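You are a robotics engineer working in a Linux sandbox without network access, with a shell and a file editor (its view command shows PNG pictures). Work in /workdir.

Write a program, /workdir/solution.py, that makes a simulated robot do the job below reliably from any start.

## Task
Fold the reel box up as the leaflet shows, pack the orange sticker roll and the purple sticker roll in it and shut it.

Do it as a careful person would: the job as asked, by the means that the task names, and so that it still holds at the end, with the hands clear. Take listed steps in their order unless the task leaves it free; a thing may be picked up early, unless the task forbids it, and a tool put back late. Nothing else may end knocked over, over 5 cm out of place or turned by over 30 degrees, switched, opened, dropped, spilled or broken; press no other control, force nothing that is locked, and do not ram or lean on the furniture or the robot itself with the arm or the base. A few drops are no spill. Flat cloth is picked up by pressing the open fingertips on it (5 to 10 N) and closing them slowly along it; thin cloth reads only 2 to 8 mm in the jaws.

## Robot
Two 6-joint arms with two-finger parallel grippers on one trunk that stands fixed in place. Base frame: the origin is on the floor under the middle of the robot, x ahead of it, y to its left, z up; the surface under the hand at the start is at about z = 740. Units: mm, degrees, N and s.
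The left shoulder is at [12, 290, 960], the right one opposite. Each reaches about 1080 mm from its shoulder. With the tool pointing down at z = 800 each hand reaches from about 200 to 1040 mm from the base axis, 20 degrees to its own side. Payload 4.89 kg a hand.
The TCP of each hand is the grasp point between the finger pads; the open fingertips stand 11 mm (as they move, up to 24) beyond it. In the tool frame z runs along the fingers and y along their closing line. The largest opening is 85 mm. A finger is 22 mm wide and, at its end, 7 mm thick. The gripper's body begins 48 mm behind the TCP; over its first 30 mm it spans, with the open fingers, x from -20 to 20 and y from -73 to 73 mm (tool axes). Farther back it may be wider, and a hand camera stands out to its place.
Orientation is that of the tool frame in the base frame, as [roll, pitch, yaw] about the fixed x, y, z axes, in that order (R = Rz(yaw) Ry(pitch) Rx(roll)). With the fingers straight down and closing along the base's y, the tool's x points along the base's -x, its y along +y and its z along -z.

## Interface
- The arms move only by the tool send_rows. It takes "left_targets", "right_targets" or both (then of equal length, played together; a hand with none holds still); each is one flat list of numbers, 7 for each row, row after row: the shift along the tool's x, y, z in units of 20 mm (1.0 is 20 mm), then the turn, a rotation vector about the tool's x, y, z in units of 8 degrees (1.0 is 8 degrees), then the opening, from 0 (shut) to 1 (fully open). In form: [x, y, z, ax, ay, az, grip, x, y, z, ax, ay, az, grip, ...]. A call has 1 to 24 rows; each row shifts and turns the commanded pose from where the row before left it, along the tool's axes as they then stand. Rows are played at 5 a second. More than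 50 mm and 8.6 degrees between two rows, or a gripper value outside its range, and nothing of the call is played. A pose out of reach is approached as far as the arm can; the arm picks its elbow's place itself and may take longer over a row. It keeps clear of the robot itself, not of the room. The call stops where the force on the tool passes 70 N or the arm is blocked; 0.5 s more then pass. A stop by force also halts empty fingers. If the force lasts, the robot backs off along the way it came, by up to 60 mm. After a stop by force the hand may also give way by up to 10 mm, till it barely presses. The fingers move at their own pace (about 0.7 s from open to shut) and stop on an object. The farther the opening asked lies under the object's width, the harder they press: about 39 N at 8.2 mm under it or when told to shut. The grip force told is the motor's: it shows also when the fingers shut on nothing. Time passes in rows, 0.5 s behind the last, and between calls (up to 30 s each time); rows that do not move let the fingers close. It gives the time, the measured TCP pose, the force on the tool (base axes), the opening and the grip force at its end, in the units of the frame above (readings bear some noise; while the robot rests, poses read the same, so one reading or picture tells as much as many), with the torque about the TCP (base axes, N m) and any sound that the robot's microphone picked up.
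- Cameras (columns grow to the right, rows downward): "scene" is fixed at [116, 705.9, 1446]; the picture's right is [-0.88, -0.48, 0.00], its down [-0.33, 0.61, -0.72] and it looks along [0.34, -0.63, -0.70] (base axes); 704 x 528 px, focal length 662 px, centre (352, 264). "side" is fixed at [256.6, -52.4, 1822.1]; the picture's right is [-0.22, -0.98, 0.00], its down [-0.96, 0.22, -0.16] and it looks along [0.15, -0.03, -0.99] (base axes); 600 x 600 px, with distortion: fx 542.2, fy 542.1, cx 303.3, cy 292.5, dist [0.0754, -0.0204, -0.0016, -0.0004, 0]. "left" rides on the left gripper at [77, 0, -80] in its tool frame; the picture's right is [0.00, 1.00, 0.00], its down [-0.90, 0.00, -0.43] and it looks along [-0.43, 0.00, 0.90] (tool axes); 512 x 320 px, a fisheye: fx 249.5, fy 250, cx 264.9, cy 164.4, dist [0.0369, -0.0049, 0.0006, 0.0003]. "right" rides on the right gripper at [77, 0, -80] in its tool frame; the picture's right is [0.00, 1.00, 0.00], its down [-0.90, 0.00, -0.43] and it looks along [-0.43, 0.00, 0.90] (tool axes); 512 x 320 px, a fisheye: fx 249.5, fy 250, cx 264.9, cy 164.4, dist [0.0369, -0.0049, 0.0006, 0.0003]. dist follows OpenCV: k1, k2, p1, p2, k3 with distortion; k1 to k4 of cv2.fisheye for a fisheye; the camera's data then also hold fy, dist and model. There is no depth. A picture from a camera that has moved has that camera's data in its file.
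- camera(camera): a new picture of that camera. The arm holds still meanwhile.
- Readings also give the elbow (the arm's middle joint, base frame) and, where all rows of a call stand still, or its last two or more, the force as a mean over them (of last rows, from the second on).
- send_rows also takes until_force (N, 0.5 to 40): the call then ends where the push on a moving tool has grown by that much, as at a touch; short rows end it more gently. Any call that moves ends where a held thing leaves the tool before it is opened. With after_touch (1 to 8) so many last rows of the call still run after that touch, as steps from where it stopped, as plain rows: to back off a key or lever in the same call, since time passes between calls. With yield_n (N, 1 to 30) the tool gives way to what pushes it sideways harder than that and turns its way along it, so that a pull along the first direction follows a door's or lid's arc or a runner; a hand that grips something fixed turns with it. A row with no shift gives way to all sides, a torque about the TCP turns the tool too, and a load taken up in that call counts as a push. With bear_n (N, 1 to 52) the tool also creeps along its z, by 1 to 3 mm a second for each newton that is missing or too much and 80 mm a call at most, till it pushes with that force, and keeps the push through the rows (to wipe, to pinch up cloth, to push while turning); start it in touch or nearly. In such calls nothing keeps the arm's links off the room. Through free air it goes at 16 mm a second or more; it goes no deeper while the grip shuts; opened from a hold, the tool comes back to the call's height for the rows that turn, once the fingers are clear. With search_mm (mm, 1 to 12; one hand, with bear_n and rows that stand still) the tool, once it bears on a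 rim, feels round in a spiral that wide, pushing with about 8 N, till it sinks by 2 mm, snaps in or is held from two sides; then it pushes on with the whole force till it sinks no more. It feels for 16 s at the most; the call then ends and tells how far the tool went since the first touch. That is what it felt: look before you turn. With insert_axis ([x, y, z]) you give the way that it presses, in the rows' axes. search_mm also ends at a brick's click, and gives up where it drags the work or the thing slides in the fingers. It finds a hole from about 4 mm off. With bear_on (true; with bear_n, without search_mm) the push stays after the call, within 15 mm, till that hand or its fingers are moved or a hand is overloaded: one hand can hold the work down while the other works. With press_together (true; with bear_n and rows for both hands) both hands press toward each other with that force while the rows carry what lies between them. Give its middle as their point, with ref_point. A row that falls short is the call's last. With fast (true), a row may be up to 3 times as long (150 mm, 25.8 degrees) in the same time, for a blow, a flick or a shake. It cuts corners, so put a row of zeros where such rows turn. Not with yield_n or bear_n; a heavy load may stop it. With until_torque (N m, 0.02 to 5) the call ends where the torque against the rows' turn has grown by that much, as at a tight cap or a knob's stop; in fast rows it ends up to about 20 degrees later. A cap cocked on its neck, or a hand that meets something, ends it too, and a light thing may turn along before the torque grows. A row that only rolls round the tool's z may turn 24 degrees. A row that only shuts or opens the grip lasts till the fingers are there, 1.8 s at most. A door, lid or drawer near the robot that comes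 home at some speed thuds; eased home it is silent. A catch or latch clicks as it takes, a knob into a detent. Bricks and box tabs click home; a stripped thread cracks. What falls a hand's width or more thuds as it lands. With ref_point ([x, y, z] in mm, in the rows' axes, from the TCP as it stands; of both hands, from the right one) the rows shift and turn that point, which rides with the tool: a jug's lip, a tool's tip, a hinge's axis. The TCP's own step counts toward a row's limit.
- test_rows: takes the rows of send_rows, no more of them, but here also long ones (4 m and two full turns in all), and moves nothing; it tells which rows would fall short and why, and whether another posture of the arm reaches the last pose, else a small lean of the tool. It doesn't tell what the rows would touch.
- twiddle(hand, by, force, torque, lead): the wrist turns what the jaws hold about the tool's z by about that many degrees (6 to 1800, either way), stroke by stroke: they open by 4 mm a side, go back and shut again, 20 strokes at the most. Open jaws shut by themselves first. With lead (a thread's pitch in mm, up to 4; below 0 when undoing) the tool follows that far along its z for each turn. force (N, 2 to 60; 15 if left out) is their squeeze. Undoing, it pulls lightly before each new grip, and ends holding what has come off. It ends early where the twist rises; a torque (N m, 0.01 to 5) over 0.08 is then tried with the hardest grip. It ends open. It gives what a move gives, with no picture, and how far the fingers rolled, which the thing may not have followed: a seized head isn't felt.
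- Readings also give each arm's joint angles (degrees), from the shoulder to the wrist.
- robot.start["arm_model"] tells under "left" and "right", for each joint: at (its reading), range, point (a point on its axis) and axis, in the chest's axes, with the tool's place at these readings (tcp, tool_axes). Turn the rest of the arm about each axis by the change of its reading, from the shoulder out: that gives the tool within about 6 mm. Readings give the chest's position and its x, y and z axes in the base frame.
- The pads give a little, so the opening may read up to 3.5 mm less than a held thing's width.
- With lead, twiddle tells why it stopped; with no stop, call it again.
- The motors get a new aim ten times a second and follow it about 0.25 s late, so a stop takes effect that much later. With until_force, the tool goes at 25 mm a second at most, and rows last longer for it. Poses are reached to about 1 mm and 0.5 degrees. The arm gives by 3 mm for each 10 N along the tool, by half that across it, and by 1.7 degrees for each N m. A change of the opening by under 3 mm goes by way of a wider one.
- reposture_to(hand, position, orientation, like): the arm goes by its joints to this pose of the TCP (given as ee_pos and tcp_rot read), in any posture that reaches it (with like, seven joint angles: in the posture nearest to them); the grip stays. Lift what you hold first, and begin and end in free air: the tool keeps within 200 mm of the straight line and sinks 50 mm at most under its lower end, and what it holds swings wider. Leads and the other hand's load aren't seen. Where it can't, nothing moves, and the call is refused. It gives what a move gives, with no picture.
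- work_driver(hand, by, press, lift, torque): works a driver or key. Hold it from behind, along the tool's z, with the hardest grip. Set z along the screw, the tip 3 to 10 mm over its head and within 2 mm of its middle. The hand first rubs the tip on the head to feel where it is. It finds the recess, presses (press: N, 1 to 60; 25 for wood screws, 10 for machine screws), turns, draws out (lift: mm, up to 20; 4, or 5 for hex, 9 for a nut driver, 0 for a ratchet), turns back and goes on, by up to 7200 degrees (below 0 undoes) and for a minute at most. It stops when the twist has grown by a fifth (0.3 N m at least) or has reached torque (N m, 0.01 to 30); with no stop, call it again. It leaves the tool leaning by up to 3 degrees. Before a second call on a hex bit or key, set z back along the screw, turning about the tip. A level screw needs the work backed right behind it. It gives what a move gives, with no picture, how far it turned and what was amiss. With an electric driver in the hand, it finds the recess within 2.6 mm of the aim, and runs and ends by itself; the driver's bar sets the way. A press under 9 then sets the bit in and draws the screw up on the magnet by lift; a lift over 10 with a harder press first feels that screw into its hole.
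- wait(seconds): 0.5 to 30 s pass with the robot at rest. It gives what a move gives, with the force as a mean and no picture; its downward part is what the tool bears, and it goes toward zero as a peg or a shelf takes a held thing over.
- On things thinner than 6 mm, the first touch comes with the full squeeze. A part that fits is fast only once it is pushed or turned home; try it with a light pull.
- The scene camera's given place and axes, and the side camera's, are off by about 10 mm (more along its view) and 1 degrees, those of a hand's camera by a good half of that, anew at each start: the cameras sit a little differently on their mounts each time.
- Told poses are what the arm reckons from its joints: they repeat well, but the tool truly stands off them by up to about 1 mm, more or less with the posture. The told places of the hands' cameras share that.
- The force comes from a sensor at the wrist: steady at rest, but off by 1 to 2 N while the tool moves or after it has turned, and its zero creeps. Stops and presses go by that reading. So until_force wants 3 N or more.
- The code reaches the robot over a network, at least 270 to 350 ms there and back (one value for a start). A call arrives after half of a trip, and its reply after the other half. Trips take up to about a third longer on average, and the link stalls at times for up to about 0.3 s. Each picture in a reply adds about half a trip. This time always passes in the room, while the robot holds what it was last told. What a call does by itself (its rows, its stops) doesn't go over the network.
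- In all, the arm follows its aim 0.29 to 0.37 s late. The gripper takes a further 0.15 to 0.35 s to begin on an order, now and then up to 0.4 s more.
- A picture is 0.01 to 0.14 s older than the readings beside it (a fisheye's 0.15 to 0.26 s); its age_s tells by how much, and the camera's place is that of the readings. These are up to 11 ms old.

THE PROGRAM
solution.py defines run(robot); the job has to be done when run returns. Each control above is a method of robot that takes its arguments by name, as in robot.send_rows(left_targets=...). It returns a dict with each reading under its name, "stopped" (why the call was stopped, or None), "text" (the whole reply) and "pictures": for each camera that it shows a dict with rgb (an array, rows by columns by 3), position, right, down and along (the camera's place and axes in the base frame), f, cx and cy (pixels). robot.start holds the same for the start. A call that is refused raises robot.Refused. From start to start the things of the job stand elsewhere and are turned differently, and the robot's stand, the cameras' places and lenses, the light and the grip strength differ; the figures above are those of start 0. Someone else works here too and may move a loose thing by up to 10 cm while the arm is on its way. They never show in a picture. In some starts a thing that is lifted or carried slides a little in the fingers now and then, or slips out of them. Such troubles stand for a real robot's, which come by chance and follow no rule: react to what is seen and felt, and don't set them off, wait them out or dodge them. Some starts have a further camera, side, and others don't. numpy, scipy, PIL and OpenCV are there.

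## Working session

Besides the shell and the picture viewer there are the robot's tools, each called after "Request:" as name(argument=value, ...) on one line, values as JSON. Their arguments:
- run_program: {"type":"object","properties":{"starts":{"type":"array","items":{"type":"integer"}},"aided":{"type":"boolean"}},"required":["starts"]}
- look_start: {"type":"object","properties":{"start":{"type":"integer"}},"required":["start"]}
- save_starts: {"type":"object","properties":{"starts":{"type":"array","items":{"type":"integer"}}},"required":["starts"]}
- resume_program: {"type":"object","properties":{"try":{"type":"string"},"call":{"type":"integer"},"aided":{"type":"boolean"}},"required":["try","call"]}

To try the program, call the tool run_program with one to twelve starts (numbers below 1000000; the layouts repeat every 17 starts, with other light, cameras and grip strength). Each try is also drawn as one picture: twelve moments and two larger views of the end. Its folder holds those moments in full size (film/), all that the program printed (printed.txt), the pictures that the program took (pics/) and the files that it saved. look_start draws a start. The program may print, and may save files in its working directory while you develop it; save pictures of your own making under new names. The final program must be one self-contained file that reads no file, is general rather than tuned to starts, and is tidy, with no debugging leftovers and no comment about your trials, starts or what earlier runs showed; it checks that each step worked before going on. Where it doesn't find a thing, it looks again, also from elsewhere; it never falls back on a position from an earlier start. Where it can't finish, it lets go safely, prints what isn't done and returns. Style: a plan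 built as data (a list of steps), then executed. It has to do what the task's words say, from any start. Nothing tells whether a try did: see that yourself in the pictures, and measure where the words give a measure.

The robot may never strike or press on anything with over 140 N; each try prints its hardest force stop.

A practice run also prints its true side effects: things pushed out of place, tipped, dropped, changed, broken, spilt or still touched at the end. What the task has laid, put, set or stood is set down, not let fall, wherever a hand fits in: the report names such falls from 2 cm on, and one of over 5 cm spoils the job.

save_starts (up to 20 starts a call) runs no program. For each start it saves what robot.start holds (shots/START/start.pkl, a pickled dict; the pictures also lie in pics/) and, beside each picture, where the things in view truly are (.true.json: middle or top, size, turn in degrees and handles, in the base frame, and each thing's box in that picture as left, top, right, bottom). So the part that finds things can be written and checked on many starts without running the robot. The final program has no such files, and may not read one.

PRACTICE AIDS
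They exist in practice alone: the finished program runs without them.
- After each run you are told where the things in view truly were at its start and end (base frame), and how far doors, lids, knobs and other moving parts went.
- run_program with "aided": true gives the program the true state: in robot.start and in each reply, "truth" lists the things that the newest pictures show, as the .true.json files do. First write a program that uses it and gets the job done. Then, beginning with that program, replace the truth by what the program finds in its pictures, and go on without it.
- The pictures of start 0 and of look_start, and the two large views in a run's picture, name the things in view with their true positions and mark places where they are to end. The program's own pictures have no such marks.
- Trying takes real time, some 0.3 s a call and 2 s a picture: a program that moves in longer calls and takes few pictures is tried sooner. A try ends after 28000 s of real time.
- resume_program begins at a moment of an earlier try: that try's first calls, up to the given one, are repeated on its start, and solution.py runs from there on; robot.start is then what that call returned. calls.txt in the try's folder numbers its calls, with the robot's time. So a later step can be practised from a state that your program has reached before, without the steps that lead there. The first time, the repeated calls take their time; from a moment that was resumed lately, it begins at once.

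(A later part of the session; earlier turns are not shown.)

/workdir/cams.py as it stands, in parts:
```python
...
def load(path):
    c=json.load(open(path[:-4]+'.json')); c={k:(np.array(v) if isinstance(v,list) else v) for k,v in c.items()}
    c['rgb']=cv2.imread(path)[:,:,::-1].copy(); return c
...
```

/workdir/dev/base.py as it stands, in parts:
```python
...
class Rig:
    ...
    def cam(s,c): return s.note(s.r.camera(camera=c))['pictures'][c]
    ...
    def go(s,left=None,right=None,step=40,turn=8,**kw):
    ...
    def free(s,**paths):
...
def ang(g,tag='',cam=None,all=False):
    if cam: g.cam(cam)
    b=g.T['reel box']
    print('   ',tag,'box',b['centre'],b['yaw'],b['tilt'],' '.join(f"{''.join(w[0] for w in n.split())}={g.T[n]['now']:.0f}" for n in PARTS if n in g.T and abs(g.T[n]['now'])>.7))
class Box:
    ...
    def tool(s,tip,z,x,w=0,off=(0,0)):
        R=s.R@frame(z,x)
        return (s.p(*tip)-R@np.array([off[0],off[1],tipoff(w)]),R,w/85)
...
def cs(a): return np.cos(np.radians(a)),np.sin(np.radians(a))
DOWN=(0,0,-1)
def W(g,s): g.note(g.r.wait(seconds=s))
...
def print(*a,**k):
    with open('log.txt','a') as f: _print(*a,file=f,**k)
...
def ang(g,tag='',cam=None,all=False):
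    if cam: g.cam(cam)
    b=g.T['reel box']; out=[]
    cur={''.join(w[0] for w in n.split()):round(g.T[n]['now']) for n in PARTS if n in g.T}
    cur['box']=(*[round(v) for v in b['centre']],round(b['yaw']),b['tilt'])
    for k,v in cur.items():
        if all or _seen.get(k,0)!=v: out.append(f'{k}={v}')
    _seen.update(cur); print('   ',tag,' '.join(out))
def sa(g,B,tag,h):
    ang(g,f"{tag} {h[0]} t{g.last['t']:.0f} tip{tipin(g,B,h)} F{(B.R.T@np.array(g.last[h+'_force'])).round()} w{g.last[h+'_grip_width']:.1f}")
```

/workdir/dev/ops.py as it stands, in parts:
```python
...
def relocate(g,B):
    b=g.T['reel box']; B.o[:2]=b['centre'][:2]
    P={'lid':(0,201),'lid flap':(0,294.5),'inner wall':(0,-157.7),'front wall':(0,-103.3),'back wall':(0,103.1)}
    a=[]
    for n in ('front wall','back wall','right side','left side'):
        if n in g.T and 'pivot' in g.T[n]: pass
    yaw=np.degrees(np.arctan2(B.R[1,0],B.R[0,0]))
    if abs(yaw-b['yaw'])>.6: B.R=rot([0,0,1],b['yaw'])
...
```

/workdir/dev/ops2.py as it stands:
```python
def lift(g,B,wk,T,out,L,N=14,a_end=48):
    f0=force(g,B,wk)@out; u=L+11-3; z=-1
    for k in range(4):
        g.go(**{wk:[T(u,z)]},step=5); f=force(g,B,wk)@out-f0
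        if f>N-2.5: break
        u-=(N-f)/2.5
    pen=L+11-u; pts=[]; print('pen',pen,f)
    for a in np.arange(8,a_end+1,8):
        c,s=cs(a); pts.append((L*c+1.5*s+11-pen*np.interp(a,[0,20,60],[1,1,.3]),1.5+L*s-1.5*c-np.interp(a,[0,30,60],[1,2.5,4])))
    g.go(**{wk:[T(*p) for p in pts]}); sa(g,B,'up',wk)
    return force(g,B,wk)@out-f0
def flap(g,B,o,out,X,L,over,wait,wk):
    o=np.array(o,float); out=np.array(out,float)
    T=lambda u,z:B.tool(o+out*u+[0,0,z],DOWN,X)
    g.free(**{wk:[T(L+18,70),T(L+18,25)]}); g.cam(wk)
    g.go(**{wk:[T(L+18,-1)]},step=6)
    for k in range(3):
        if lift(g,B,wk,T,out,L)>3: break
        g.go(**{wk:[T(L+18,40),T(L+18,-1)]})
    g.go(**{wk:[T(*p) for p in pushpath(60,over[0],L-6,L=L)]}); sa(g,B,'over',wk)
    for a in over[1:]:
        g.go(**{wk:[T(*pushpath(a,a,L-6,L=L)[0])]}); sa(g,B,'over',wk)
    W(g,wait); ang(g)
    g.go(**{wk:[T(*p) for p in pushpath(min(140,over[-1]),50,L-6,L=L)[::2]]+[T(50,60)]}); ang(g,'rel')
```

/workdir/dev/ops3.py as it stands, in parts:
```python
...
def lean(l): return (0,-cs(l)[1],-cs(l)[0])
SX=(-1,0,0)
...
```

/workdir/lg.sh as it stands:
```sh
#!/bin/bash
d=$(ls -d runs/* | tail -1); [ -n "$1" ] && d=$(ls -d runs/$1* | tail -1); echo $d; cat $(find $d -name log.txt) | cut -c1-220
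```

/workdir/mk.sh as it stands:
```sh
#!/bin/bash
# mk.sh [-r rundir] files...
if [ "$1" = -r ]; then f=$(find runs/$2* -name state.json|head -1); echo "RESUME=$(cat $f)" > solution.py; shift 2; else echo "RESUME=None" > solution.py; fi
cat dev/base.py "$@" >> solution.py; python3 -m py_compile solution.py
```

```bash
cd /workdir && ./lg.sh 023; cat cams.py rect.py mont.py; ls pics
```

```text
runs/023_start7
resumed 283.6
    press r t291 tip[0.2 9.6 3.7] F[-2.  0. 15.] w85.7 ls=91 rs=91 lbe=90 rbe=89 fw=89 wt=91 iw=88 llw=1 rlw=94 box=(442, 71, 741, 9, 0)
    drag r t294 tip[-0.2 11.2  3.4] F[-5.  5. 11.] w85.7 rs=89 rlw=93 box=(518, 27, 741, 1, 0)
     
pen 4.051165953949223 13.85599718722436
    up l t311 tip[-107.7  216.9   24.4] F[-11.   4.   2.] w0.0 llw=38 box=(520, 27, 742, 0, 0)
    over l t314 tip[-57.6 215.4  24.1] F[-2. -1.  4.] w0.0 llw=131
    over l t315 tip[-53.6 215.7  20. ] F[-1. -0.  4.] w0.0 llw=142 box=(520, 28, 742, 0, 0)
    over l t316 tip[-50.6 215.4  15.7] F[-0.  1.  4.] w0.0 llw=152
     
    rel llw=91
pen 4.606193989434367 14.776803000589851
    up l t342 tip[  0.7 314.9  28.3] F[-2.  8.  8.] w0.0 lf=45 box=(518, 27, 742, 0, 0)
    over l t345 tip[  0.7 262.7  24.5] F[ 2. -1.  4.] w0.0 lf=137
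    over l t346 tip[  0.2 257.3  17.4] F[ 0. -2.  5.] w0.0 lf=152
    over l t347 tip[  0.3 255.4  12.3] F[ 0. -2.  4.] w0.0 lf=162
    over l t348 tip[  0.7 253.9   7.2] F[ 1. -2.  4.] w0.0 lf=171 box=(519, 27, 742, 0, 0)
     lf=172
    rel lf=103
    hold r t368 tip[  0.4 -77.4  50.5] F[-6.  1. 27.] w0.0 fw=90
    in l t370 tip[  0.9 287.   -0.5] F[1. 0. 5.] w0.0 
    up l t373 tip[  0.1 228.  136.1] F[ 0. -1.  2.] w0.0 bw=27 l=22 box=(519, 27, 742, 1, 0)
    rel l t378 tip[  0.5 305.5   0.3] F[ 1. -3.  3.] w0.0 bw=5 l=5 box=(519, 27, 741, 1, 0)
    up l t380 tip[  0.4 240.1 100.3] F[ 0. -1.  2.] w0.0 bw=24 l=20 box=(519, 27, 742, 1, 0)
    up l t381 tip[  0.2 188.4 143.3] F[ 1. -1.  2.] w0.0 bw=39 l=26
    up l t382 tip[  0.8 125.  167.5] F[ 0. -1.  2.] w0.0 bw=60
    up l t384 tip[  0.1  92.  170.2] F[ 0. -2.  3.] w0.0 bw=72 l=25
    up l t385 tip[  0.4  57.7 168.6] F[ 1. -2.  3.] w0.0 bw=84 l=23
    120 l t386 tip[  0.4  30.1 156. ] F[-0. -2.  3.] w0.0 rbe=90 bw=90 l=29
    130 l t388 tip[  0.2  10.6 145.2] F[ 1. -2.  3.] w0.0 l=39
    135 l t389 tip[ -0.1   2.6 138.3] F[-0. -2.  3.] w0.0 l=44
    140 l t390 tip[  0.5  -5.5 130.9] F[ 1. -2.  3.] w0.0 l=49
    145 l t392 tip[  0.1 -13.2 123.1] F[ 0. -2.  3.] w0.0 l=54
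    150 l t393 tip[  0.6 -19.6 113.9] F[ 1. -2.  3.] w0.0 l=59
    160 l t394 tip[  0.3 -30.6  95. ] F[ 1. -2.  6.] w0.0 l=69
    165 l t396 tip[  1.4 -36.2  93.2] F[-1.  2. 24.] w0.0 l=70 box=(520, 27, 742, 1, 0)
    rel l t409 tip[ -0.2  -9.9 198.8] F[ 0. -3.  2.] w0.0 bw=47 l=39 box=(520, 27, 741, 1, 0)
    end ls=91 rs=89 lbe=90 rbe=89 fw=89 wt=91 iw=88 bw=47 l=39 llw=91 rlw=93 lf=103 box=(519, 27, 741, 0, 0)
import json,numpy as np,cv2
def load(path):
    c=json.load(open(path[:-4]+'.json')); c={k:(np.array(v) if isinstance(v,list) else v) for k,v in c.items()}
    c['rgb']=cv2.imread(path)[:,:,::-1].copy(); return c
def project(c,P):
    d=np.asarray(P,float)-c['position']; x=d@c['right'];y=d@c['down'];z=d@c['along']
    m=c.get('model'); fy=c.get('fy',c['f'])
    if m=='fisheye':
        r=np.hypot(x,y)+1e-9; th=np.arctan2(r,z); k=c['dist']; t2=th*th
        s=th*(1+t2*(k[0]+t2*(k[1]+t2*(k[2]+t2*k[3]))))/r; u,v=x*s,y*s
    else:
        u,v=x/z,y/z
        if m=='radial':
            k=c['dist'];r2=u*u+v*v;s=1+r2*(k[0]+r2*(k[1]+r2*k[4]))
            u,v=u*s+2*k[2]*u*v+k[3]*(r2+2*u*u),v*s+k[2]*(r2+2*v*v)+2*k[3]*u*v
    return np.stack([c['f']*u+c['cx'],fy*v+c['cy']],-1)
from cams import *
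a=np.radians(8.79);R=np.array([[np.cos(a),-np.sin(a)],[np.sin(a),np.cos(a)]])
def rect(path,y0,y1,S=4):
    c=load(path)
    Y,X=np.meshgrid(np.arange(y0,y1,1/S),np.arange(-135,135,1/S))
    P=np.stack([X,Y],-1)@R.T+[437.36,63.66]
    P=np.concatenate([P,np.full(X.shape+(1,),742.8)],-1)
    uv=project(c,P).astype(np.float32)
    im=cv2.remap(c['rgb'],uv[...,0],uv[...,1],cv2.INTER_CUBIC)[:,:,::-1].copy()
    for y in range(-200,340,20):
        cv2.line(im,(int((y-y0)*S),0),(int((y-y0)*S),12),(0,0,0)); cv2.putText(im,str(y),(int((y-y0)*S)-12,25),0,.4,(0,0,0))
        for x in range(-120,121,20): cv2.drawMarker(im,(int((y-y0)*S),int((x+135)*S)),(255,0,0),0,5)
    for x in range(-120,121,20): cv2.putText(im,str(x),(0,int((x+135)*S)+4),0,.4,(0,0,0))
    return im
cv2.imwrite('/tmp/a.png',np.hstack([rect('runs/002_start7/pics/009_left.png',-200,-20,3.5),rect('runs/002_start7/pics/004_left.png',50,330,3.5)]))
import sys
from PIL import Image, ImageDraw
def mont(files,out,cols,scale=1.0,labels=None):
    ims=[Image.open(f).convert('RGB') for f in files]
    ims=[i.resize((int(i.width*scale),int(i.height*scale)),Image.LANCZOS) for i in ims]
    w=max(i.width for i in ims);h=max(i.height for i in ims)
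    rows=(len(ims)+cols-1)//cols
    M=Image.new('RGB',(w*cols,h*rows))
    d=ImageDraw.Draw(M)
    for k,i in enumerate(ims):
        M.paste(i,((k%cols)*w,(k//cols)*h))
        d.text(((k%cols)*w+3,(k//cols)*h+3),labels[k] if labels else files[k][-28:],fill=(255,255,0))
    M.save(out)
if __name__=='__main__':
    mont(sys.argv[4:],sys.argv[1],int(sys.argv[2]),float(sys.argv[3]))
```

```bash
cd /workdir && ./lg.sh 024; ./lg.sh 025; tail -30 runs/024_start7/solution.py; cat runs/024_start7/printed.txt | tail -20
```

```text
runs/024_start7
resumed 393.0
    left l t395 tip[ -0.8 -19.7 113.8] F[ 0. -2.  3.] w0.0 ls=91 rs=89 lbe=90 rbe=90 fw=89 wt=91 iw=88 bw=90 l=59 llw=91 rlw=93 lf=103 box=(520, 25, 741, 1, 0)
    155 l t397 tip[  0.7 -26.  104.4] F[ 0. -2.  3.] w0.0 l=63 box=(520, 22, 741, 1, 0)
    160 l t398 tip[  0.5 -31.9  94.2] F[ 1. -2.  3.] w0.0 l=69 box=(520, 20, 741, 1, 0)
    165 l t400 tip[ -0.5 -35.2  83.4] F[-0. -2.  3.] w0.0 l=74 box=(520, 20, 742, 1, 0)
    170 l t401 tip[ -0.2 -38.9  72.6] F[-0. -3.  3.] w0.0 l=79 box=(520, 19, 741, 1, 0)
    175 l t402 tip[  0.3 -40.5  61.7] F[ 0. -2.  3.] w0.0 l=84
    180 l t404 tip[ -0.3 -41.9  49.9] F[ 0. -2.  3.] w0.0 l=90
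    183 l t405 tip[ -0.2 -41.8  44.7] F[-0. -2.  7.] w0.0 rs=90 l=92 lf=104
    180 l t422 tip[ -0.3 -41.8  49.8] F[ 0. -3.  3.] w0.0 l=90 llw=90 lf=103
    177 l t424 tip[  0.1 -41.   56.7] F[ 0. -3.  3.] w0.0 bw=88 l=88
    174 l t425 tip[  0.2 -41.1  63.2] F[ 1. -3.  2.] w0.0 rbe=89 l=87
    170 l t426 tip[ -0.2 -38.7  73.1] F[-0. -3.  2.] w0.0 bw=86 l=83
    165 l t427 tip[  0.  -34.9  83.3] F[ 0. -3.  2.] w0.0 l=79
    160 l t428 tip[ -0.5 -31.1  94.1] F[ 0. -3.  2.] w0.0 bw=85 l=74
    150 l t430 tip[  0.1 -20.4 113.6] F[ 0. -3.  2.] w0.0 bw=83 l=66
    rel l t431 tip[ -0.4  -9.8 198.8] F[ 0. -3.  2.] w0.0 rbe=88 bw=51 l=56
    end ls=91 rs=90 lbe=90 rbe=88 fw=89 wt=91 iw=88 bw=51 l=56 llw=90 rlw=93 lf=103 box=(520, 19, 741, 1, 0)
runs/025_start7
resumed 341.8
    over l t344 tip[ -0.3 282.2  40.2] F[-5. -1. 17.] w0.0 ls=91 rs=89 lbe=90 rbe=89 fw=89 wt=91 iw=88 llw=91 rlw=93 lf=94 box=(518, 27, 742, 0, 0)
    rel l t348 tip[  0.1 335.5  70.9] F[ 1. -3.  2.] w0.0 lf=52
    hold r t355 tip[  0.3 -77.4  50.9] F[-5.  3. 26.] w0.0 
    in l t357 tip[  0.8 287.7   2.3] F[-1. -0. 10.] w0.0 lf=90 box=(519, 27, 742, 0, 0)
    up l t360 tip[  0.4 229.1 136.2] F[ 0. -2.  2.] w0.0 fw=90 bw=15 l=35 lf=54 box=(519, 27, 743, 0, 1)
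    rel l t366 tip[  1.  326.7   0.6] F[ 0. -3.  2.] w0.0 bw=-1 l=10 lf=52 box=(519, 27, 742, 0, 0)
    up l t368 tip[  0.1 240.8 100.4] F[ 1. -2.  2.] w0.0 bw=12 l=34 lf=53 box=(519, 26, 742, 0, 0)
    up l t370 tip[  0.5 125.8 167.6] F[ 1. -2.  3.] w0.0 bw=16 l=76 lf=52 box=(519, 26, 743, 0, 1)
    up l t371 tip[ -0.3  58.6 168.6] F[-0. -2.  3.] w0.0 bw=10 l=92 lf=59 box=(519, 27, 741, 0, 0)
    (115, 122, 10) l t372 tip[  0.6  40.8 158.8] F[ 0. -2.  3.] w0.0 rbe=91 l=94 lf=72
    (120, 95, 25) l t374 tip[  0.8  43.9 128.1] F[ 1. -2.  2.] w0.0 rbe=89 bw=1 l=42 lf=52
    (122, 70, 35) l t376 tip[  0.9  52.8 102.9] F[ 1. -2.  2.] w0.0 
    (130, 73, 38) l t377 tip[ 0.4 42.7 99.2] F[ 2. -1.  1.] w0.0 
    (140, 76, 38) l t378 tip[ 0.3 31.6 91.6] F[ 1. -1.  1.] w0.0 
    (152, 78, 38) l t380 tip[ 0.8 22.9 83.4] F[ 2. -1.  2.] w0.0 
    F r t382 tip[ -0.3 -99.4 114.1] F[0. 2. 0.] w0.0 fw=89
    f65 r t384 tip[ -0.4 -89.8  96.9] F[ 1.  3. -0.] w0.0 
     l t384 tip[ 0.9 21.9 83.4] F[ 1. -2.  1.] w0.0 
    f75 r t386 tip[  0.1 -86.1  94. ] F[ 1.  3. -1.] w0.0 
     l t386 tip[ 0.9 21.9 83.4] F[ 1. -2.  1.] w0.0 
    f90 r t387 tip[ -0.3 -78.9  90.7] F[1. 3. 0.] w0.0 
     l t387 tip[ 0.8 22.  83.4] F[ 1. -2.  1.] w0.0 
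    f104 r t388 tip[ -0.1 -72.1  89.4] F[0. 2. 1.] w0.0 
     l t388 tip[ 0.8 21.9 83.4] F[ 1. -2.  1.] w0.0 
    a157 r t391 tip[  0.  -74.5  78.2] F[ 0.  2. -0.] w0.0 
     l t391 tip[-0.2 20.1 79.2] F[ 1. -2.  1.] w0.0 
    a162 r t393 tip[ -0.2 -77.   65.3] F[1. 2. 0.] w0.0 
     l t393 tip[-0.2 17.7 75. ] F[ 1. -1.  1.] w0.0 
    a166 r t394 tip[ -0.3 -78.   54.9] F[0. 3. 0.] w0.0 
     l t394 tip[ 0.4 16.  71.6] F[ 1. -2.  2.] w0.0 
    out l t397 tip[ 0.4 16.  71.6] F[ 1. -2.  2.] w0.0 
    a172 l t399 tip[ 0.3 13.7 65.6] F[ 2. -2.  2.] w0.0 
    a178 l t400 tip[ 0.3 11.5 59.5] F[ 1. -2.  2.] w0.0 
    a182 l t402 tip[-0.1 10.6 55.3] F[ 2. -2.  2.] w0.0 
    a185 l t403 tip[-0.5  9.4 51.9] F[ 2. -2.  2.] w0.0 
    rel l t405 tip[ -0.3 150.6 150.2] F[ 0. -3.  2.] w0.0 
    press r t408 tip[ -0.3 -53.4  48.2] F[-0.  3.  1.] w0.0 
    rel r t410 tip[ -0.2 -53.5 148.9] F[-1.  2.  0.] w0.0 
    end ls=91 rs=89 lbe=90 rbe=89 fw=89 wt=91 iw=88 bw=1 l=42 llw=91 rlw=93 lf=52 box=(519, 27, 741, 0, 0)
    sh=lambda y,z:(p[0]+B.R@[0,y,z],p[1],p[2])
    g.go(**{wk:[sh(-80,20),sh(-80,-20)]}); g.cam(wk)
    g.go(**{wk:[sh(-50,-15),sh(-25,-3),p]},step=10); st(g,B,'0',wk); ang(g)
    for psi,lam in ((20,20),(40,20),(60,20),(75,20),(90,20),(100,20),(110,17),(120,13),(130,9),(140,5),(150,0),(160,0),(170,0)):
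        g.go(**{wk:[P(psi,lam)]},step=5); ang(g,f'{psi} {force(g,B,wk)} {g.last[wk+"_grip_width"]}')
        if psi in (90,140): g.cam(wk); g.cam(hd)
    r=g.go(**{wk:[B.tool((0,-75.7,20),DOWN,(-1,0,0),4)]*5}); st(g,B,'pinch',wk); ang(g); print([l for l in r['text'].split('\n') if 'left_' not in l and 'right_' not in l and 'chest' not in l])
    W(g,2)
    g.go(**{wk:[B.tool((0,-75.7,20),DOWN,(-1,0,0),30)]*3+[B.tool((0,-75.7,100),DOWN,(-1,0,0),30)]}); ang(g,'rel',wk)

def nudge(g,B,s,wk):
    T=lambda u,z:B.tool((s*(74.1+1.5+11+u),0,z),DOWN,(-1,0,0))
    g.go(**{wk:[T(25,90),T(25,35)]}); g.go(**{wk:[T(-2,35)]},step=10); st(g,B,'nudge',wk); ang(g)
    g.go(**{wk:[T(15,35),T(15,100)]}); ang(g)
def run(robot):
    g=Rig(robot); B=Box(519.3,27,0.6); wk='left'; hd='right'
    H=lambda z,y=-76.5:B.tool((0,y,z),(0,.35,-1),(0,-1,0))
    T=lambda u,z:B.tool((0,79+11+u,z),DOWN,(0,1,0))
    def P(a):
        r=np.interp(a,[110,180],[122,132]); c,s=cs(a); return T(r*c+1.5*s,49.5+r*s-1.5*c)
    g.go(right=[H(60),H(80,-190)]); sa(g,B,'left',wk)
    for a in (155,160,165,170,175,180,183):
        r=g.go(left=[P(a)]); sa(g,B,f'{a}',wk)
        if a in (160,175): g.cam('right')
        if np.linalg.norm(g.last['left_force'])>18: break
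    W(g,15)
    for a in (180,177,174,170,165,160,150):
        r=g.go(left=[P(a)]); sa(g,B,f'{a}',wk)
    g.go(left=[T(-100,200)]); sa(g,B,'rel',wk)
    g.cam('right'); W(g,10); ang(g,'end','right',True)
```

```bash
cd /workdir && python3 -c "
import json
d=json.load(open('shots/7/pics/000_scene.true.json'))
print({k:v for k,v in d.items() if k!='things'})
for a in d['things'][16:]: print(a)
"; ls runs/*/pics/*.png | grep -v start7/pics/0[0-9][0-9] | tail -40; ls runs/024_start7/film
```

```text
{'time_s': 0.0}
runs/021_start7/pics/139_right.png
runs/021_start7/pics/144_left.png
runs/021_start7/pics/158_left.png
runs/021_start7/pics/189_left.png
runs/021_start7/pics/220_left.png
runs/021_start7/pics/237_right.png
runs/021_start7/pics/242_right.png
runs/021_start7/pics/247_right.png
runs/021_start7/pics/249_right.png
runs/022_start7/pics/160_left.png
runs/022_start7/pics/188_left.png
runs/022_start7/pics/202_left.png
runs/022_start7/pics/219_right.png
runs/022_start7/pics/224_right.png
runs/022_start7/pics/229_right.png
runs/022_start7/pics/231_right.png
runs/023_start7/pics/164_right.png
runs/023_start7/pics/169_left.png
runs/023_start7/pics/184_left.png
runs/023_start7/pics/197_left.png
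runs/023_start7/pics/214_right.png
runs/023_start7/pics/219_right.png
runs/023_start7/pics/224_right.png
runs/023_start7/pics/226_right.png
runs/024_start7/pics/221_right.png
runs/024_start7/pics/226_right.png
runs/024_start7/pics/239_right.png
runs/024_start7/pics/241_right.png
runs/025_start7/pics/194_left.png
runs/025_start7/pics/213_right.png
runs/025_start7/pics/222_right.png
runs/025_start7/pics/232_right.png
runs/025_start7/pics/235_right.png
runs/026_start7/pics/139_right.png
runs/026_start7/pics/145_right.png
runs/026_start7/pics/149_left.png
runs/026_start7/pics/174_left.png
runs/026_start7/pics/188_left.png
runs/026_start7/pics/201_left.png
runs/026_start7/pics/215_left.png
00_282s.png
01_298s.png
02_298s.png
03_315s.png
04_334s.png
05_359s.png
06_359s.png
07_380s.png
08_400s.png
09_421s.png
10_421s.png
11_443s.png
```

```bash
cd /workdir && tail -3 runs/026_start7/calls.txt | cut -c1-200; cat > dev/e12.py <<'E'
def raise_(g,B,wk='left',hd='right'):
    H=lambda z:B.tool((0,10,z),(0,.45,-1),(0,-1,0))
    def G(th,phi,w,d=12,ch=196):
        c,s=cs(th); c2,s2=cs(phi)
        return B.tool((0,79+ch*c+d*c2,1.5+ch*s+d*s2),(0,-c2,-s2),SX,w)
    g.free(right=[H(140),H(20)],left=[G(4,65,40,90),G(4,65,40,50)]); g.go(right=[H(-7)],left=[G(4,65,40)],step=8); sa(g,B,'at',wk)
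    g.go(left=[G(4,65,0)]*6); sa(g,B,'pinch',wk)
    for grp in ((10,20),(30,40),(50,60),(70,80),(88,)):
        g.go(left=[G(a,np.interp(a,[4,90],[65,125]),0) for a in grp],step=20); sa(g,B,'up',wk)
    W(g,5)
    g.go(left=[G(a,np.interp(a,[4,90],[65,125]),0) for a in (80,70,60,52)],step=20); sa(g,B,'down',wk)
    g.go(left=[G(52,98,40)]*4+[G(52,98,40,70)]); sa(g,B,'rel',wk)
    g.go(right=[H(100)]); g.cam('right'); ang(g)
def close(g,B):
    wk='left'; hd='right'
    H=lambda z,y=-76.5:B.tool((0,y,z),(0,.35,-1),(0,-1,0))
    def P(a,r,lam,bw=90,gap=0):
        c,s=cs(a); cl,sl=cs(lam); c2,s2=cs(a+lam); n=1.5+11*abs(s2)+gap; rc=r+11*c2
        return B.tool((0,79+48*cs(bw)[0]+rc*c+n*s,1.5+48*cs(bw)[1]+rc*s-n*c),(0,-sl,-cl),(0,1,0))
    g.free(right=[H(100),H(65)],left=[B.tool((0,300,230),DOWN,SX),B.tool((0,330,200),lean(30),(0,1,0)),P(50,130,45,47,40),P(50,80,45,47,20)]); g.go(right=[H(40)],step=6); sa(g,B,'hold',hd)
    for p in ((55,80,45,50),(75,80,40,68),(100,78,38,88),(115,75,38),(130,73,38),(140,76,38),(152,78,38)):
        g.go(left=[P(*p)],step=12,turn=5); sa(g,B,f'{p}',wk)
    def F(a,f,d,lam=15,gap=0):
        c,s=cs(a); c2,s2=cs(a+f); cl,sl=cs(lam); n=1.5+gap
        return B.tool((0,79+148*c+d*c2+n*s2-11*cl,49.5+148*s+d*s2-n*c2-11*sl),(0,sl,-cl),(0,-1,0))
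    g.go(right=[H(58),H(60,-130),H(125,-130),F(152,57,32,gap=15)]); sa(g,B,'F',hd); g.cam('right')
    for f,d in ((65,32),(75,31),(90,29),(104,27)):
        g.go(right=[F(152,f,d)],step=6); sa(g,B,f'f{f}',hd); sa(g,B,'',wk)
    for a in (157,162,166):
        g.go(right=[F(a,104,26)],left=[P(a,78,38)],step=5); sa(g,B,f'a{a}',hd); sa(g,B,'',wk)
    g.cam('right')
    g.go(right=[F(165,104,26,gap=15),H(90,-130)],step=10); sa(g,B,'out',wk)
    for a in (172,178,182,185):
        g.go(left=[P(a,78,38)],step=4); sa(g,B,f'a{a}',wk)
    Q=lambda z:B.tool((0,-52,z),(0,.35,-1),(0,-1,0))
    g.go(right=[Q(90),Q(58)]); g.go(right=[Q(50)],step=3); sa(g,B,'press',hd)
    g.go(left=[P(160,78,38),B.tool((0,150,150),DOWN,(0,1,0))]); sa(g,B,'rel',wk)
    W(g,10)
    g.go(right=[Q(60)],step=3); sa(g,B,'rel',hd)
    g.go(right=[Q(150)]); sa(g,B,'rel',hd)
    g.cam('right'); W(g,30); ang(g,'end','right',True)
def run(robot):
    g=Rig(robot); B=Box(508,34,4); g.cam('scene'); ang(g,all=True); relocate(g,B)
    raise_(g,B); relocate(g,B); close(g,B)
E
./mk.sh -r 026 dev/ops.py dev/ops2.py dev/ops3.py dev/e12.py
```

```text
170 399.9 s send_rows
171 401.6 s send_rows
172 402.0 s camera
```

Request:
resume_program(try="026_start7", call=172, aided=true)

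```text
start 7: the program ran to its end; ended at 527 s after 47 calls; force stops 0; side effects: reel box flap is still touched; picture: runs/027_start7/film.png
truly, at the start (base frame, mm): reel box middle [437.0, 64.0, 741.0], turned 9.0 degrees; sticker roll middle [389.0, -202.0, 750.0], turned 72.0 degrees; reel box inside top [437.0, 65.0, 743.0], turned 9.0 degrees; sticker roll middle [595.0, -358.0, 750.0], turned 42.0 degrees; reel box right side middle [534.0, 79.0, 741.0], turned to -0.0 degrees (shut 90.0, open 0.0); reel box right back ear middle [519.0, 180.0, 741.0], turned to 0.0 degrees (shut 90.0, open 0.0); reel box right front ear middle [550.0, -25.0, 741.0], turned to -0.0 degrees (shut 90.0, open 0.0); reel box back wall middle [422.0, 166.0, 741.0], turned to -0.0 degrees (shut 90.0, open 0.0); reel box front wall middle [453.0, -39.0, 741.0], turned to -0.0 degrees (shut 90.0, open 0.0); reel box right lid wing middle [493.0, 279.0, 741.0], turned to 0.0 degrees (shut 90.0, open 0.0); reel box wall top middle [457.0, -66.0, 741.0], turned to -0.0 degrees (shut 90.0, open 0.0); reel box inner wall middle [461.0, -92.0, 741.0], turned to 0.0 degrees (shut 90.0, open 0.0); reel box left side middle [340.0, 49.0, 741.0], turned to -0.0 degrees (shut 90.0, open 0.0); reel box lid middle [407.0, 262.0, 741.0], turned to 0.0 degrees (shut 90.0, open 0.0); leaflet middle [830.0, -30.0, 873.0], turned -86.0 degrees; reel box left back ear middle [325.0, 150.0, 741.0], turned to 0.0 degrees (shut 90.0, open 0.0)
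truly, at the end (base frame, mm): reel box middle [512.0, 26.0, 741.0], turned 3.0 degrees; sticker roll middle [389.0, -202.0, 750.0], turned 72.0 degrees; reel box inside top [512.0, 28.0, 743.0], turned 3.0 degrees; sticker roll middle [595.0, -358.0, 750.0], turned 42.0 degrees; reel box lid flap middle [515.0, -28.0, 883.0], turned to -3.5 degrees (shut 90.0, open 0.0); reel box lid middle [511.0, 49.0, 830.0], turned to 63.8 degrees (shut 90.0, open 0.0); reel box wall top middle [517.0, -50.0, 789.0], turned to 90.8 degrees (shut 90.0, open 0.0); reel box left lid wing middle [443.0, 33.0, 817.0], turned to 93.5 degrees (shut 90.0, open 0.0); reel box right lid wing middle [580.0, 41.0, 817.0], turned to 93.5 degrees (shut 90.0, open 0.0); reel box inner wall middle [516.0, -46.0, 766.0], turned to 88.3 degrees (shut 90.0, open 0.0); reel box front wall middle [517.0, -53.0, 766.0], turned to 89.4 degrees (shut 90.0, open 0.0); reel box back wall middle [508.0, 108.0, 765.0], turned to 82.6 degrees (shut 90.0, open 0.0); reel box left side middle [439.0, 22.0, 766.0], turned to 91.0 degrees (shut 90.0, open 0.0); reel box right side middle [586.0, 30.0, 766.0], turned to 89.3 degrees (shut 90.0, open 0.0); reel box left back ear middle [461.0, 99.0, 765.0], turned to 89.4 degrees (shut 90.0, open 0.0); reel box right back ear middle [555.0, 105.0, 766.0], turned to 89.0 degrees (shut 90.0, open 0.0)
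truly, parts that move: reel box right side turns from 90 (shut) to 0 (open) degrees: -0 at the start, -0 to 91.4 on the way, 89.3 at the end; reel box right back ear turns from 90 (shut) to 0 (open) degrees: 0 at the start, 0 to 90.1 on the way, 89 at the end; reel box right front ear turns from 90 (shut) to 0 (open) degrees: -0 at the start, -0 to -0 on the way, -0 at the end; reel box back wall turns from 90 (shut) to 0 (open) degrees: -0 at the start, -2 to 90.6 on the way, 82.6 at the end; reel box front wall turns from 90 (shut) to 0 (open) degrees: -0 at the start, -0 to 89.6 on the way, 89.4 at the end; reel box right lid wing turns from 90 (shut) to 0 (open) degrees: 0 at the start, 0 to 157.6 on the way, 93.5 at the end; reel box wall top turns from 90 (shut) to 0 (open) degrees: -0 at the start, -0 to 90.9 on the way, 90.8 at the end; reel box inner wall turns from 90 (shut) to 0 (open) degrees: 0 at the start, 0 to 88.5 on the way, 88.3 at the end
```

```bash
cd /workdir && ./lg.sh
```

```text
runs/027_start7
resumed 401.6
     ls=91 rs=89 lbe=90 rbe=89 fw=89 wt=91 iw=88 bw=-2 l=5 llw=94 rlw=94 lf=57 box=(508, 34, 742, 4, 0)
    at l t410 tip[ -1.3 280.6  26.6] F[ 1.  0. -1.] w40.0 bw=0 l=6 box=(509, 34, 741, 4, 0)
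    pinch l t412 tip[ -1.  279.1  26.5] F[ 2. -4. -1.] w3.2 lf=59
    up l t414 tip[ -1.2 264.9  79.8] F[ 3. -6. -4.] w2.9 bw=9 l=15 lf=52 box=(509, 35, 741, 4, 0)
    up l t416 tip[ -1.8 228.  137.7] F[ 3. -5. -6.] w2.9 bw=26 l=19 lf=45
    up l t418 tip[ -1.8 173.9 180.6] F[ 0. -3. -7.] w2.9 bw=47 l=18 lf=39
    up l t419 tip[ -1.7 107.5 203.5] F[ 2. -1. -9.] w2.9 bw=71 l=12 lf=34 box=(509, 36, 741, 4, 0)
    up l t421 tip[ -1.5  79.5 205.6] F[  2.   1. -10.] w2.9 bw=80 l=11 lf=32 box=(510, 35, 741, 4, 0)
    down l t429 tip[ -0.7 197.  168.7] F[ 2. -7. -9.] w3.2 bw=49 l=6 lf=44
    rel l t432 tip[ -0.5 190.4 225.1] F[ 0. -0.  0.] w40.0 bw=38 l=10 lf=46
     box=(509, 35, 741, 4, 0)
    hold r t442 tip[ -0.4 -77.6  50.5] F[-6.  0. 28.] w0.0 fw=90
    (55, 80, 45, 50) l t443 tip[ -0.6 165.4  94.9] F[ 1. -1.  0.] w0.0 bw=43 l=15 box=(510, 35, 742, 4, 0)
    (75, 80, 40, 68) l t445 tip[ -0.  128.1 115.4] F[ 1. -1.  1.] w0.0 bw=58 l=22
    (100, 78, 38, 88) l t447 tip[ -0.1  78.4 118.6] F[ 1. -1.  1.] w0.0 bw=75 l=32
    (115, 75, 38) l t448 tip[ -0.3  58.2 110.6] F[ 2. -1.  2.] w0.0 bw=80 l=39 box=(510, 35, 741, 4, 0)
    (130, 73, 38) l t450 tip[ 0.1 42.9 98.6] F[ 0. -1.  2.] w0.0 bw=88 l=43 box=(510, 35, 742, 4, 0)
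    (140, 76, 38) l t451 tip[ 0.3 31.7 91.9] F[ 1. -1.  2.] w0.0 rbe=90 bw=90 l=49
    (152, 78, 38) l t453 tip[ 0.6 24.6 85.5] F[-0.  5.  8.] w0.0 fw=89 bw=91 l=57 lf=45 box=(510, 35, 741, 4, 0)
    F r t455 tip[ -1.4 -99.6 115. ] F[1. 2. 0.] w0.0 bw=90 l=59 box=(510, 31, 741, 3, 0)
    f65 r t457 tip[ -0.5 -90.3  98.7] F[1. 1. 1.] w0.0 l=60 lf=71 box=(510, 32, 741, 3, 0)
     l t457 tip[-0.  22.1 82.9] F[ 1. -2.  1.] w0.0 
    f75 r t458 tip[ -0.6 -86.9  94.5] F[0. 1. 1.] w0.0 l=61 lf=77 box=(510, 33, 741, 3, 0)
     l t458 tip[-0.  22.2 82.9] F[ 1. -2.  2.] w0.0 
    f90 r t460 tip[ -0.7 -79.2  91.1] F[0. 1. 1.] w0.0 l=60 lf=91
     l t460 tip[ 0.  22.5 83.3] F[ 1. -0.  3.] w0.0 
    f104 r t461 tip[ -0.5 -72.7  90.5] F[0. 0. 1.] w0.0 lf=102
     l t461 tip[ 0.  22.6 83.8] F[1. 0. 4.] w0.0 
    a157 r t463 tip[ -0.5 -75.7  78.4] F[ 1.  0. -0.] w0.0 l=64 lf=103
     l t463 tip[ 0.2 20.6 79.7] F[-0. -0.  5.] w0.0 
    a162 r t464 tip[ -1.  -77.3  66. ] F[1. 1. 1.] w0.0 l=69 lf=105
     l t464 tip[ 0.4 17.7 75.2] F[-0.  0.  5.] w0.0 
    a166 r t466 tip[ -1.  -78.8  55.4] F[0. 1. 0.] w0.0 l=74 lf=104
     l t466 tip[ 0.4 16.3 71.7] F[0. 1. 5.] w0.0 
    out l t469 tip[ 0.2 15.4 70.9] F[ 1. -2.  2.] w0.0 l=75 lf=61 box=(510, 32, 741, 3, 0)
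    a172 l t471 tip[-0.  13.5 64.8] F[ 1. -2.  3.] w0.0 l=81 box=(510, 32, 741, 4, 0)
    a178 l t472 tip[ 0.7 12.  60.8] F[1. 0. 7.] w0.0 l=85 lf=41 box=(511, 32, 741, 3, 0)
    a182 l t474 tip[ 0.7 11.7 59.5] F[-0.  0. 14.] w0.0 l=86 lf=30
    a185 l t475 tip[ 0.9 11.5 57.8] F[-2.  4. 20.] w0.0 bw=91 l=88 lf=6 box=(511, 31, 741, 3, 0)
    press r t478 tip[ -1.  -53.6  54.2] F[-1.  2. 11.] w0.0 bw=90 l=90 lf=-40 box=(512, 31, 741, 3, 0)
    rel l t480 tip[ -0.1 150.5 149.2] F[-0. -3.  2.] w0.0 rbe=89 bw=88 l=93 lf=-38 box=(512, 30, 741, 3, 0)
    rel r t493 tip[ -1.  -53.8  59.6] F[1. 3. 0.] w0.0 bw=87 l=91 lf=-6 box=(512, 29, 741, 3, 0)
    rel r t494 tip[ -1.  -54.1 149.9] F[ 0.  3. -1.] w0.0 bw=83 l=64 lf=-5 box=(512, 26, 741, 3, 0)
    end ls=91 rs=89 lbe=89 rbe=89 fw=89 wt=91 iw=88 bw=83 l=64 llw=94 rlw=94 lf=-4 box=(512, 26, 741, 3, 0)
```

```bash
cd /workdir && grep -n "46[3-9]\.\|45[3-9]\." runs/027_start7/calls.txt; cat > dev/e13.py <<'E'
def run(robot):
    g=Rig(robot); B=Box(510,32,3.3); g.cam('scene'); ang(g,all=True)
    wk='left'; hd='right'
    H=lambda z,y=-76.5:B.tool((0,y,z),(0,.35,-1),(0,-1,0))
    def P(a,r,lam,bw=90,gap=0):
        c,s=cs(a); cl,sl=cs(lam); c2,s2=cs(a+lam); n=1.5+11*abs(s2)+gap; rc=r+11*c2
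        return B.tool((0,79+48*cs(bw)[0]+rc*c+n*s,1.5+48*cs(bw)[1]+rc*s-n*c),(0,-sl,-cl),(0,1,0))
    F=lambda y,z:B.tool((0,y,z),(0,cs(15)[1],-cs(15)[0]),(0,-1,0))
    for a in (169,172,174):
        g.go(right=[F(-79,56)],left=[P(a,78,38)],step=5); sa(g,B,f'a{a}',hd); sa(g,B,'',wk)
    g.cam('right')
    g.go(right=[F(-90,60),H(90,-130)],step=10); sa(g,B,'out',wk)
    for a in (178,182,185):
        g.go(left=[P(a,78,38)],step=4); sa(g,B,f'a{a}',wk)
    Q=lambda z:B.tool((0,-52,z),(0,.35,-1),(0,-1,0))
    g.go(right=[Q(90),Q(58)]); g.go(right=[Q(50)],step=3); sa(g,B,'press',hd)
    g.go(left=[P(160,78,38),B.tool((0,150,150),DOWN,(0,1,0))]); sa(g,B,'rel',wk)
    W(g,10)
    g.go(right=[Q(60)],step=3); sa(g,B,'rel',hd)
    g.go(right=[Q(150)]); sa(g,B,'rel',hd)
    g.cam('right'); W(g,30); ang(g,'end','right',True); W(g,30); ang(g,'end','right',True)
E
./mk.sh -r 027 dev/ops.py dev/ops2.py dev/ops3.py dev/e13.py
```

```text
196:196 455.0 s send_rows
197:197 455.3 s camera
198:198 457.3 s send_rows
199:199 458.5 s send_rows
200:200 459.9 s send_rows
203:203 464.5 s send_rows
204:204 466.2 s send_rows
205:205 466.6 s camera
206:206 469.4 s send_rows
```

Request:
resume_program(try="027_start7", call=204, aided=true)

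```text
start 7: the program ran to its end; ended at 562 s after 20 calls; force stops 0; side effects: none; picture: runs/028_start7/film.png
truly, at the start (base frame, mm): reel box middle [437.0, 64.0, 741.0], turned 9.0 degrees; sticker roll middle [389.0, -202.0, 750.0], turned 72.0 degrees; reel box inside top [437.0, 65.0, 743.0], turned 9.0 degrees; sticker roll middle [595.0, -358.0, 750.0], turned 42.0 degrees; reel box right side middle [534.0, 79.0, 741.0], turned to -0.0 degrees (shut 90.0, open 0.0); reel box right back ear middle [519.0, 180.0, 741.0], turned to 0.0 degrees (shut 90.0, open 0.0); reel box right front ear middle [550.0, -25.0, 741.0], turned to -0.0 degrees (shut 90.0, open 0.0); reel box back wall middle [422.0, 166.0, 741.0], turned to -0.0 degrees (shut 90.0, open 0.0); reel box front wall middle [453.0, -39.0, 741.0], turned to -0.0 degrees (shut 90.0, open 0.0); reel box right lid wing middle [493.0, 279.0, 741.0], turned to 0.0 degrees (shut 90.0, open 0.0); reel box wall top middle [457.0, -66.0, 741.0], turned to -0.0 degrees (shut 90.0, open 0.0); reel box inner wall middle [461.0, -92.0, 741.0], turned to 0.0 degrees (shut 90.0, open 0.0); reel box left side middle [340.0, 49.0, 741.0], turned to -0.0 degrees (shut 90.0, open 0.0); reel box lid middle [407.0, 262.0, 741.0], turned to 0.0 degrees (shut 90.0, open 0.0); leaflet middle [830.0, -30.0, 873.0], turned -86.0 degrees; reel box left back ear middle [325.0, 150.0, 741.0], turned to 0.0 degrees (shut 90.0, open 0.0)
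truly, at the end (base frame, mm): reel box middle [512.0, 28.0, 741.0], turned 3.0 degrees; sticker roll middle [389.0, -202.0, 750.0], turned 72.0 degrees; sticker roll middle [595.0, -358.0, 750.0], turned 42.0 degrees; reel box wall top middle [516.0, -48.0, 789.0], turned to 90.7 degrees (shut 90.0, open 0.0); reel box lid middle [511.0, 35.0, 786.0], turned to 95.0 degrees (shut 90.0, open 0.0); reel box inner wall middle [516.0, -44.0, 766.0], turned to 88.5 degrees (shut 90.0, open 0.0); reel box front wall middle [516.0, -51.0, 766.0], turned to 89.4 degrees (shut 90.0, open 0.0); reel box lid flap middle [516.0, -39.0, 763.0], turned to 84.7 degrees (shut 90.0, open 0.0); reel box back wall middle [507.0, 108.0, 766.0], turned to 87.6 degrees (shut 90.0, open 0.0); reel box left lid wing middle [443.0, 29.0, 768.0], turned to 93.4 degrees (shut 90.0, open 0.0); reel box right lid wing middle [580.0, 37.0, 768.0], turned to 93.4 degrees (shut 90.0, open 0.0); reel box left side middle [438.0, 24.0, 766.0], turned to 91.0 degrees (shut 90.0, open 0.0); reel box left back ear middle [461.0, 101.0, 765.0], turned to 89.5 degrees (shut 90.0, open 0.0); reel box right back ear middle [554.0, 107.0, 766.0], turned to 89.4 degrees (shut 90.0, open 0.0); reel box right side middle [586.0, 32.0, 766.0], turned to 89.7 degrees (shut 90.0, open 0.0); leaflet middle [830.0, -30.0, 873.0], turned -86.0 degrees
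truly, parts that move: reel box right side turns from 90 (shut) to 0 (open) degrees: -0 at the start, -0 to 89.7 on the way, 89.7 at the end; reel box right back ear turns from 90 (shut) to 0 (open) degrees: 0 at the start, 0 to 90.1 on the way, 89.4 at the end; reel box right front ear turns from 90 (shut) to 0 (open) degrees: -0 at the start, -0 to -0 on the way, -0 at the end; reel box back wall turns from 90 (shut) to 0 (open) degrees: -0 at the start, -2 to 90.6 on the way, 87.6 at the end; reel box front wall turns from 90 (shut) to 0 (open) degrees: -0 at the start, -0 to 89.6 on the way, 89.4 at the end; reel box right lid wing turns from 90 (shut) to 0 (open) degrees: 0 at the start, 0 to 93.8 on the way, 93.4 at the end; reel box wall top turns from 90 (shut) to 0 (open) degrees: -0 at the start, -0 to 90.7 on the way, 90.7 at the end; reel box inner wall turns from 90 (shut) to 0 (open) degrees: 0 at the start, 0 to 88.5 on the way, 88.5 at the end
```

```bash
cd /workdir && ./lg.sh
```

```text
runs/028_start7
resumed 466.2
     ls=91 rs=89 lbe=90 rbe=90 fw=89 wt=91 bw=90 l=74 llw=94 rlw=94 lf=104 box=(510, 33, 741, 3, 0)
    a169 r t468 tip[ -0.1 -81.1  55.2] F[1. 1. 1.] w0.0 l=77 lf=98 box=(511, 31, 741, 3, 0)
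     l t468 tip[-0.1 15.5 68.8] F[1. 1. 4.] w0.0 
    a172 r t469 tip[ -0.2 -81.2  54.9] F[ 1. -0.  1.] w0.0 l=80
     l t469 tip[ 0.4 14.8 66.1] F[-0.  2.  7.] w0.0 
    a174 r t471 tip[ -0.2 -81.4  54.8] F[ 1. -1.  0.] w0.0 l=81 lf=97
     l t471 tip[ 0.3 14.1 65. ] F[0. 3. 7.] w0.0 
    out l t474 tip[ 0.5 13.3 63.2] F[ 1. -1.  2.] w0.0 lbe=89 rbe=89 bw=87 l=87 lf=91 box=(512, 29, 741, 3, 0)
    a178 l t475 tip[ 0.7 11.3 58.9] F[ 1. -2.  4.] w0.0 lbe=90 l=91 lf=88 box=(512, 28, 741, 3, 0)
    a182 l t477 tip[ 0.5 11.1 54.5] F[ 1. -2.  4.] w0.0 rs=90 rbe=90 bw=88 l=95 llw=93 rlw=93 lf=85
    a185 l t478 tip[ 0.6 10.4 54.4] F[-1. -0. 10.] w0.0 l=94 lf=86
    press r t481 tip[ -0.7 -54.   49.5] F[1. 3. 0.] w0.0 rbe=89 l=95 lf=85
    rel l t483 tip[  0.4 150.9 149.4] F[-0. -3.  2.] w0.0 
    rel r t496 tip[ -0.9 -53.9  59.8] F[ 1.  3. -1.] w0.0 
    rel r t498 tip[ -0.7 -54.2 149.7] F[ 1.  3. -0.] w0.0 
    end ls=91 rs=90 lbe=90 rbe=89 fw=89 wt=91 iw=88 bw=88 l=95 llw=93 rlw=93 lf=85 box=(512, 28, 741, 3, 0)
    end ls=91 rs=90 lbe=90 rbe=89 fw=89 wt=91 iw=88 bw=88 l=95 llw=93 rlw=93 lf=85 box=(512, 28, 741, 3, 0)
```

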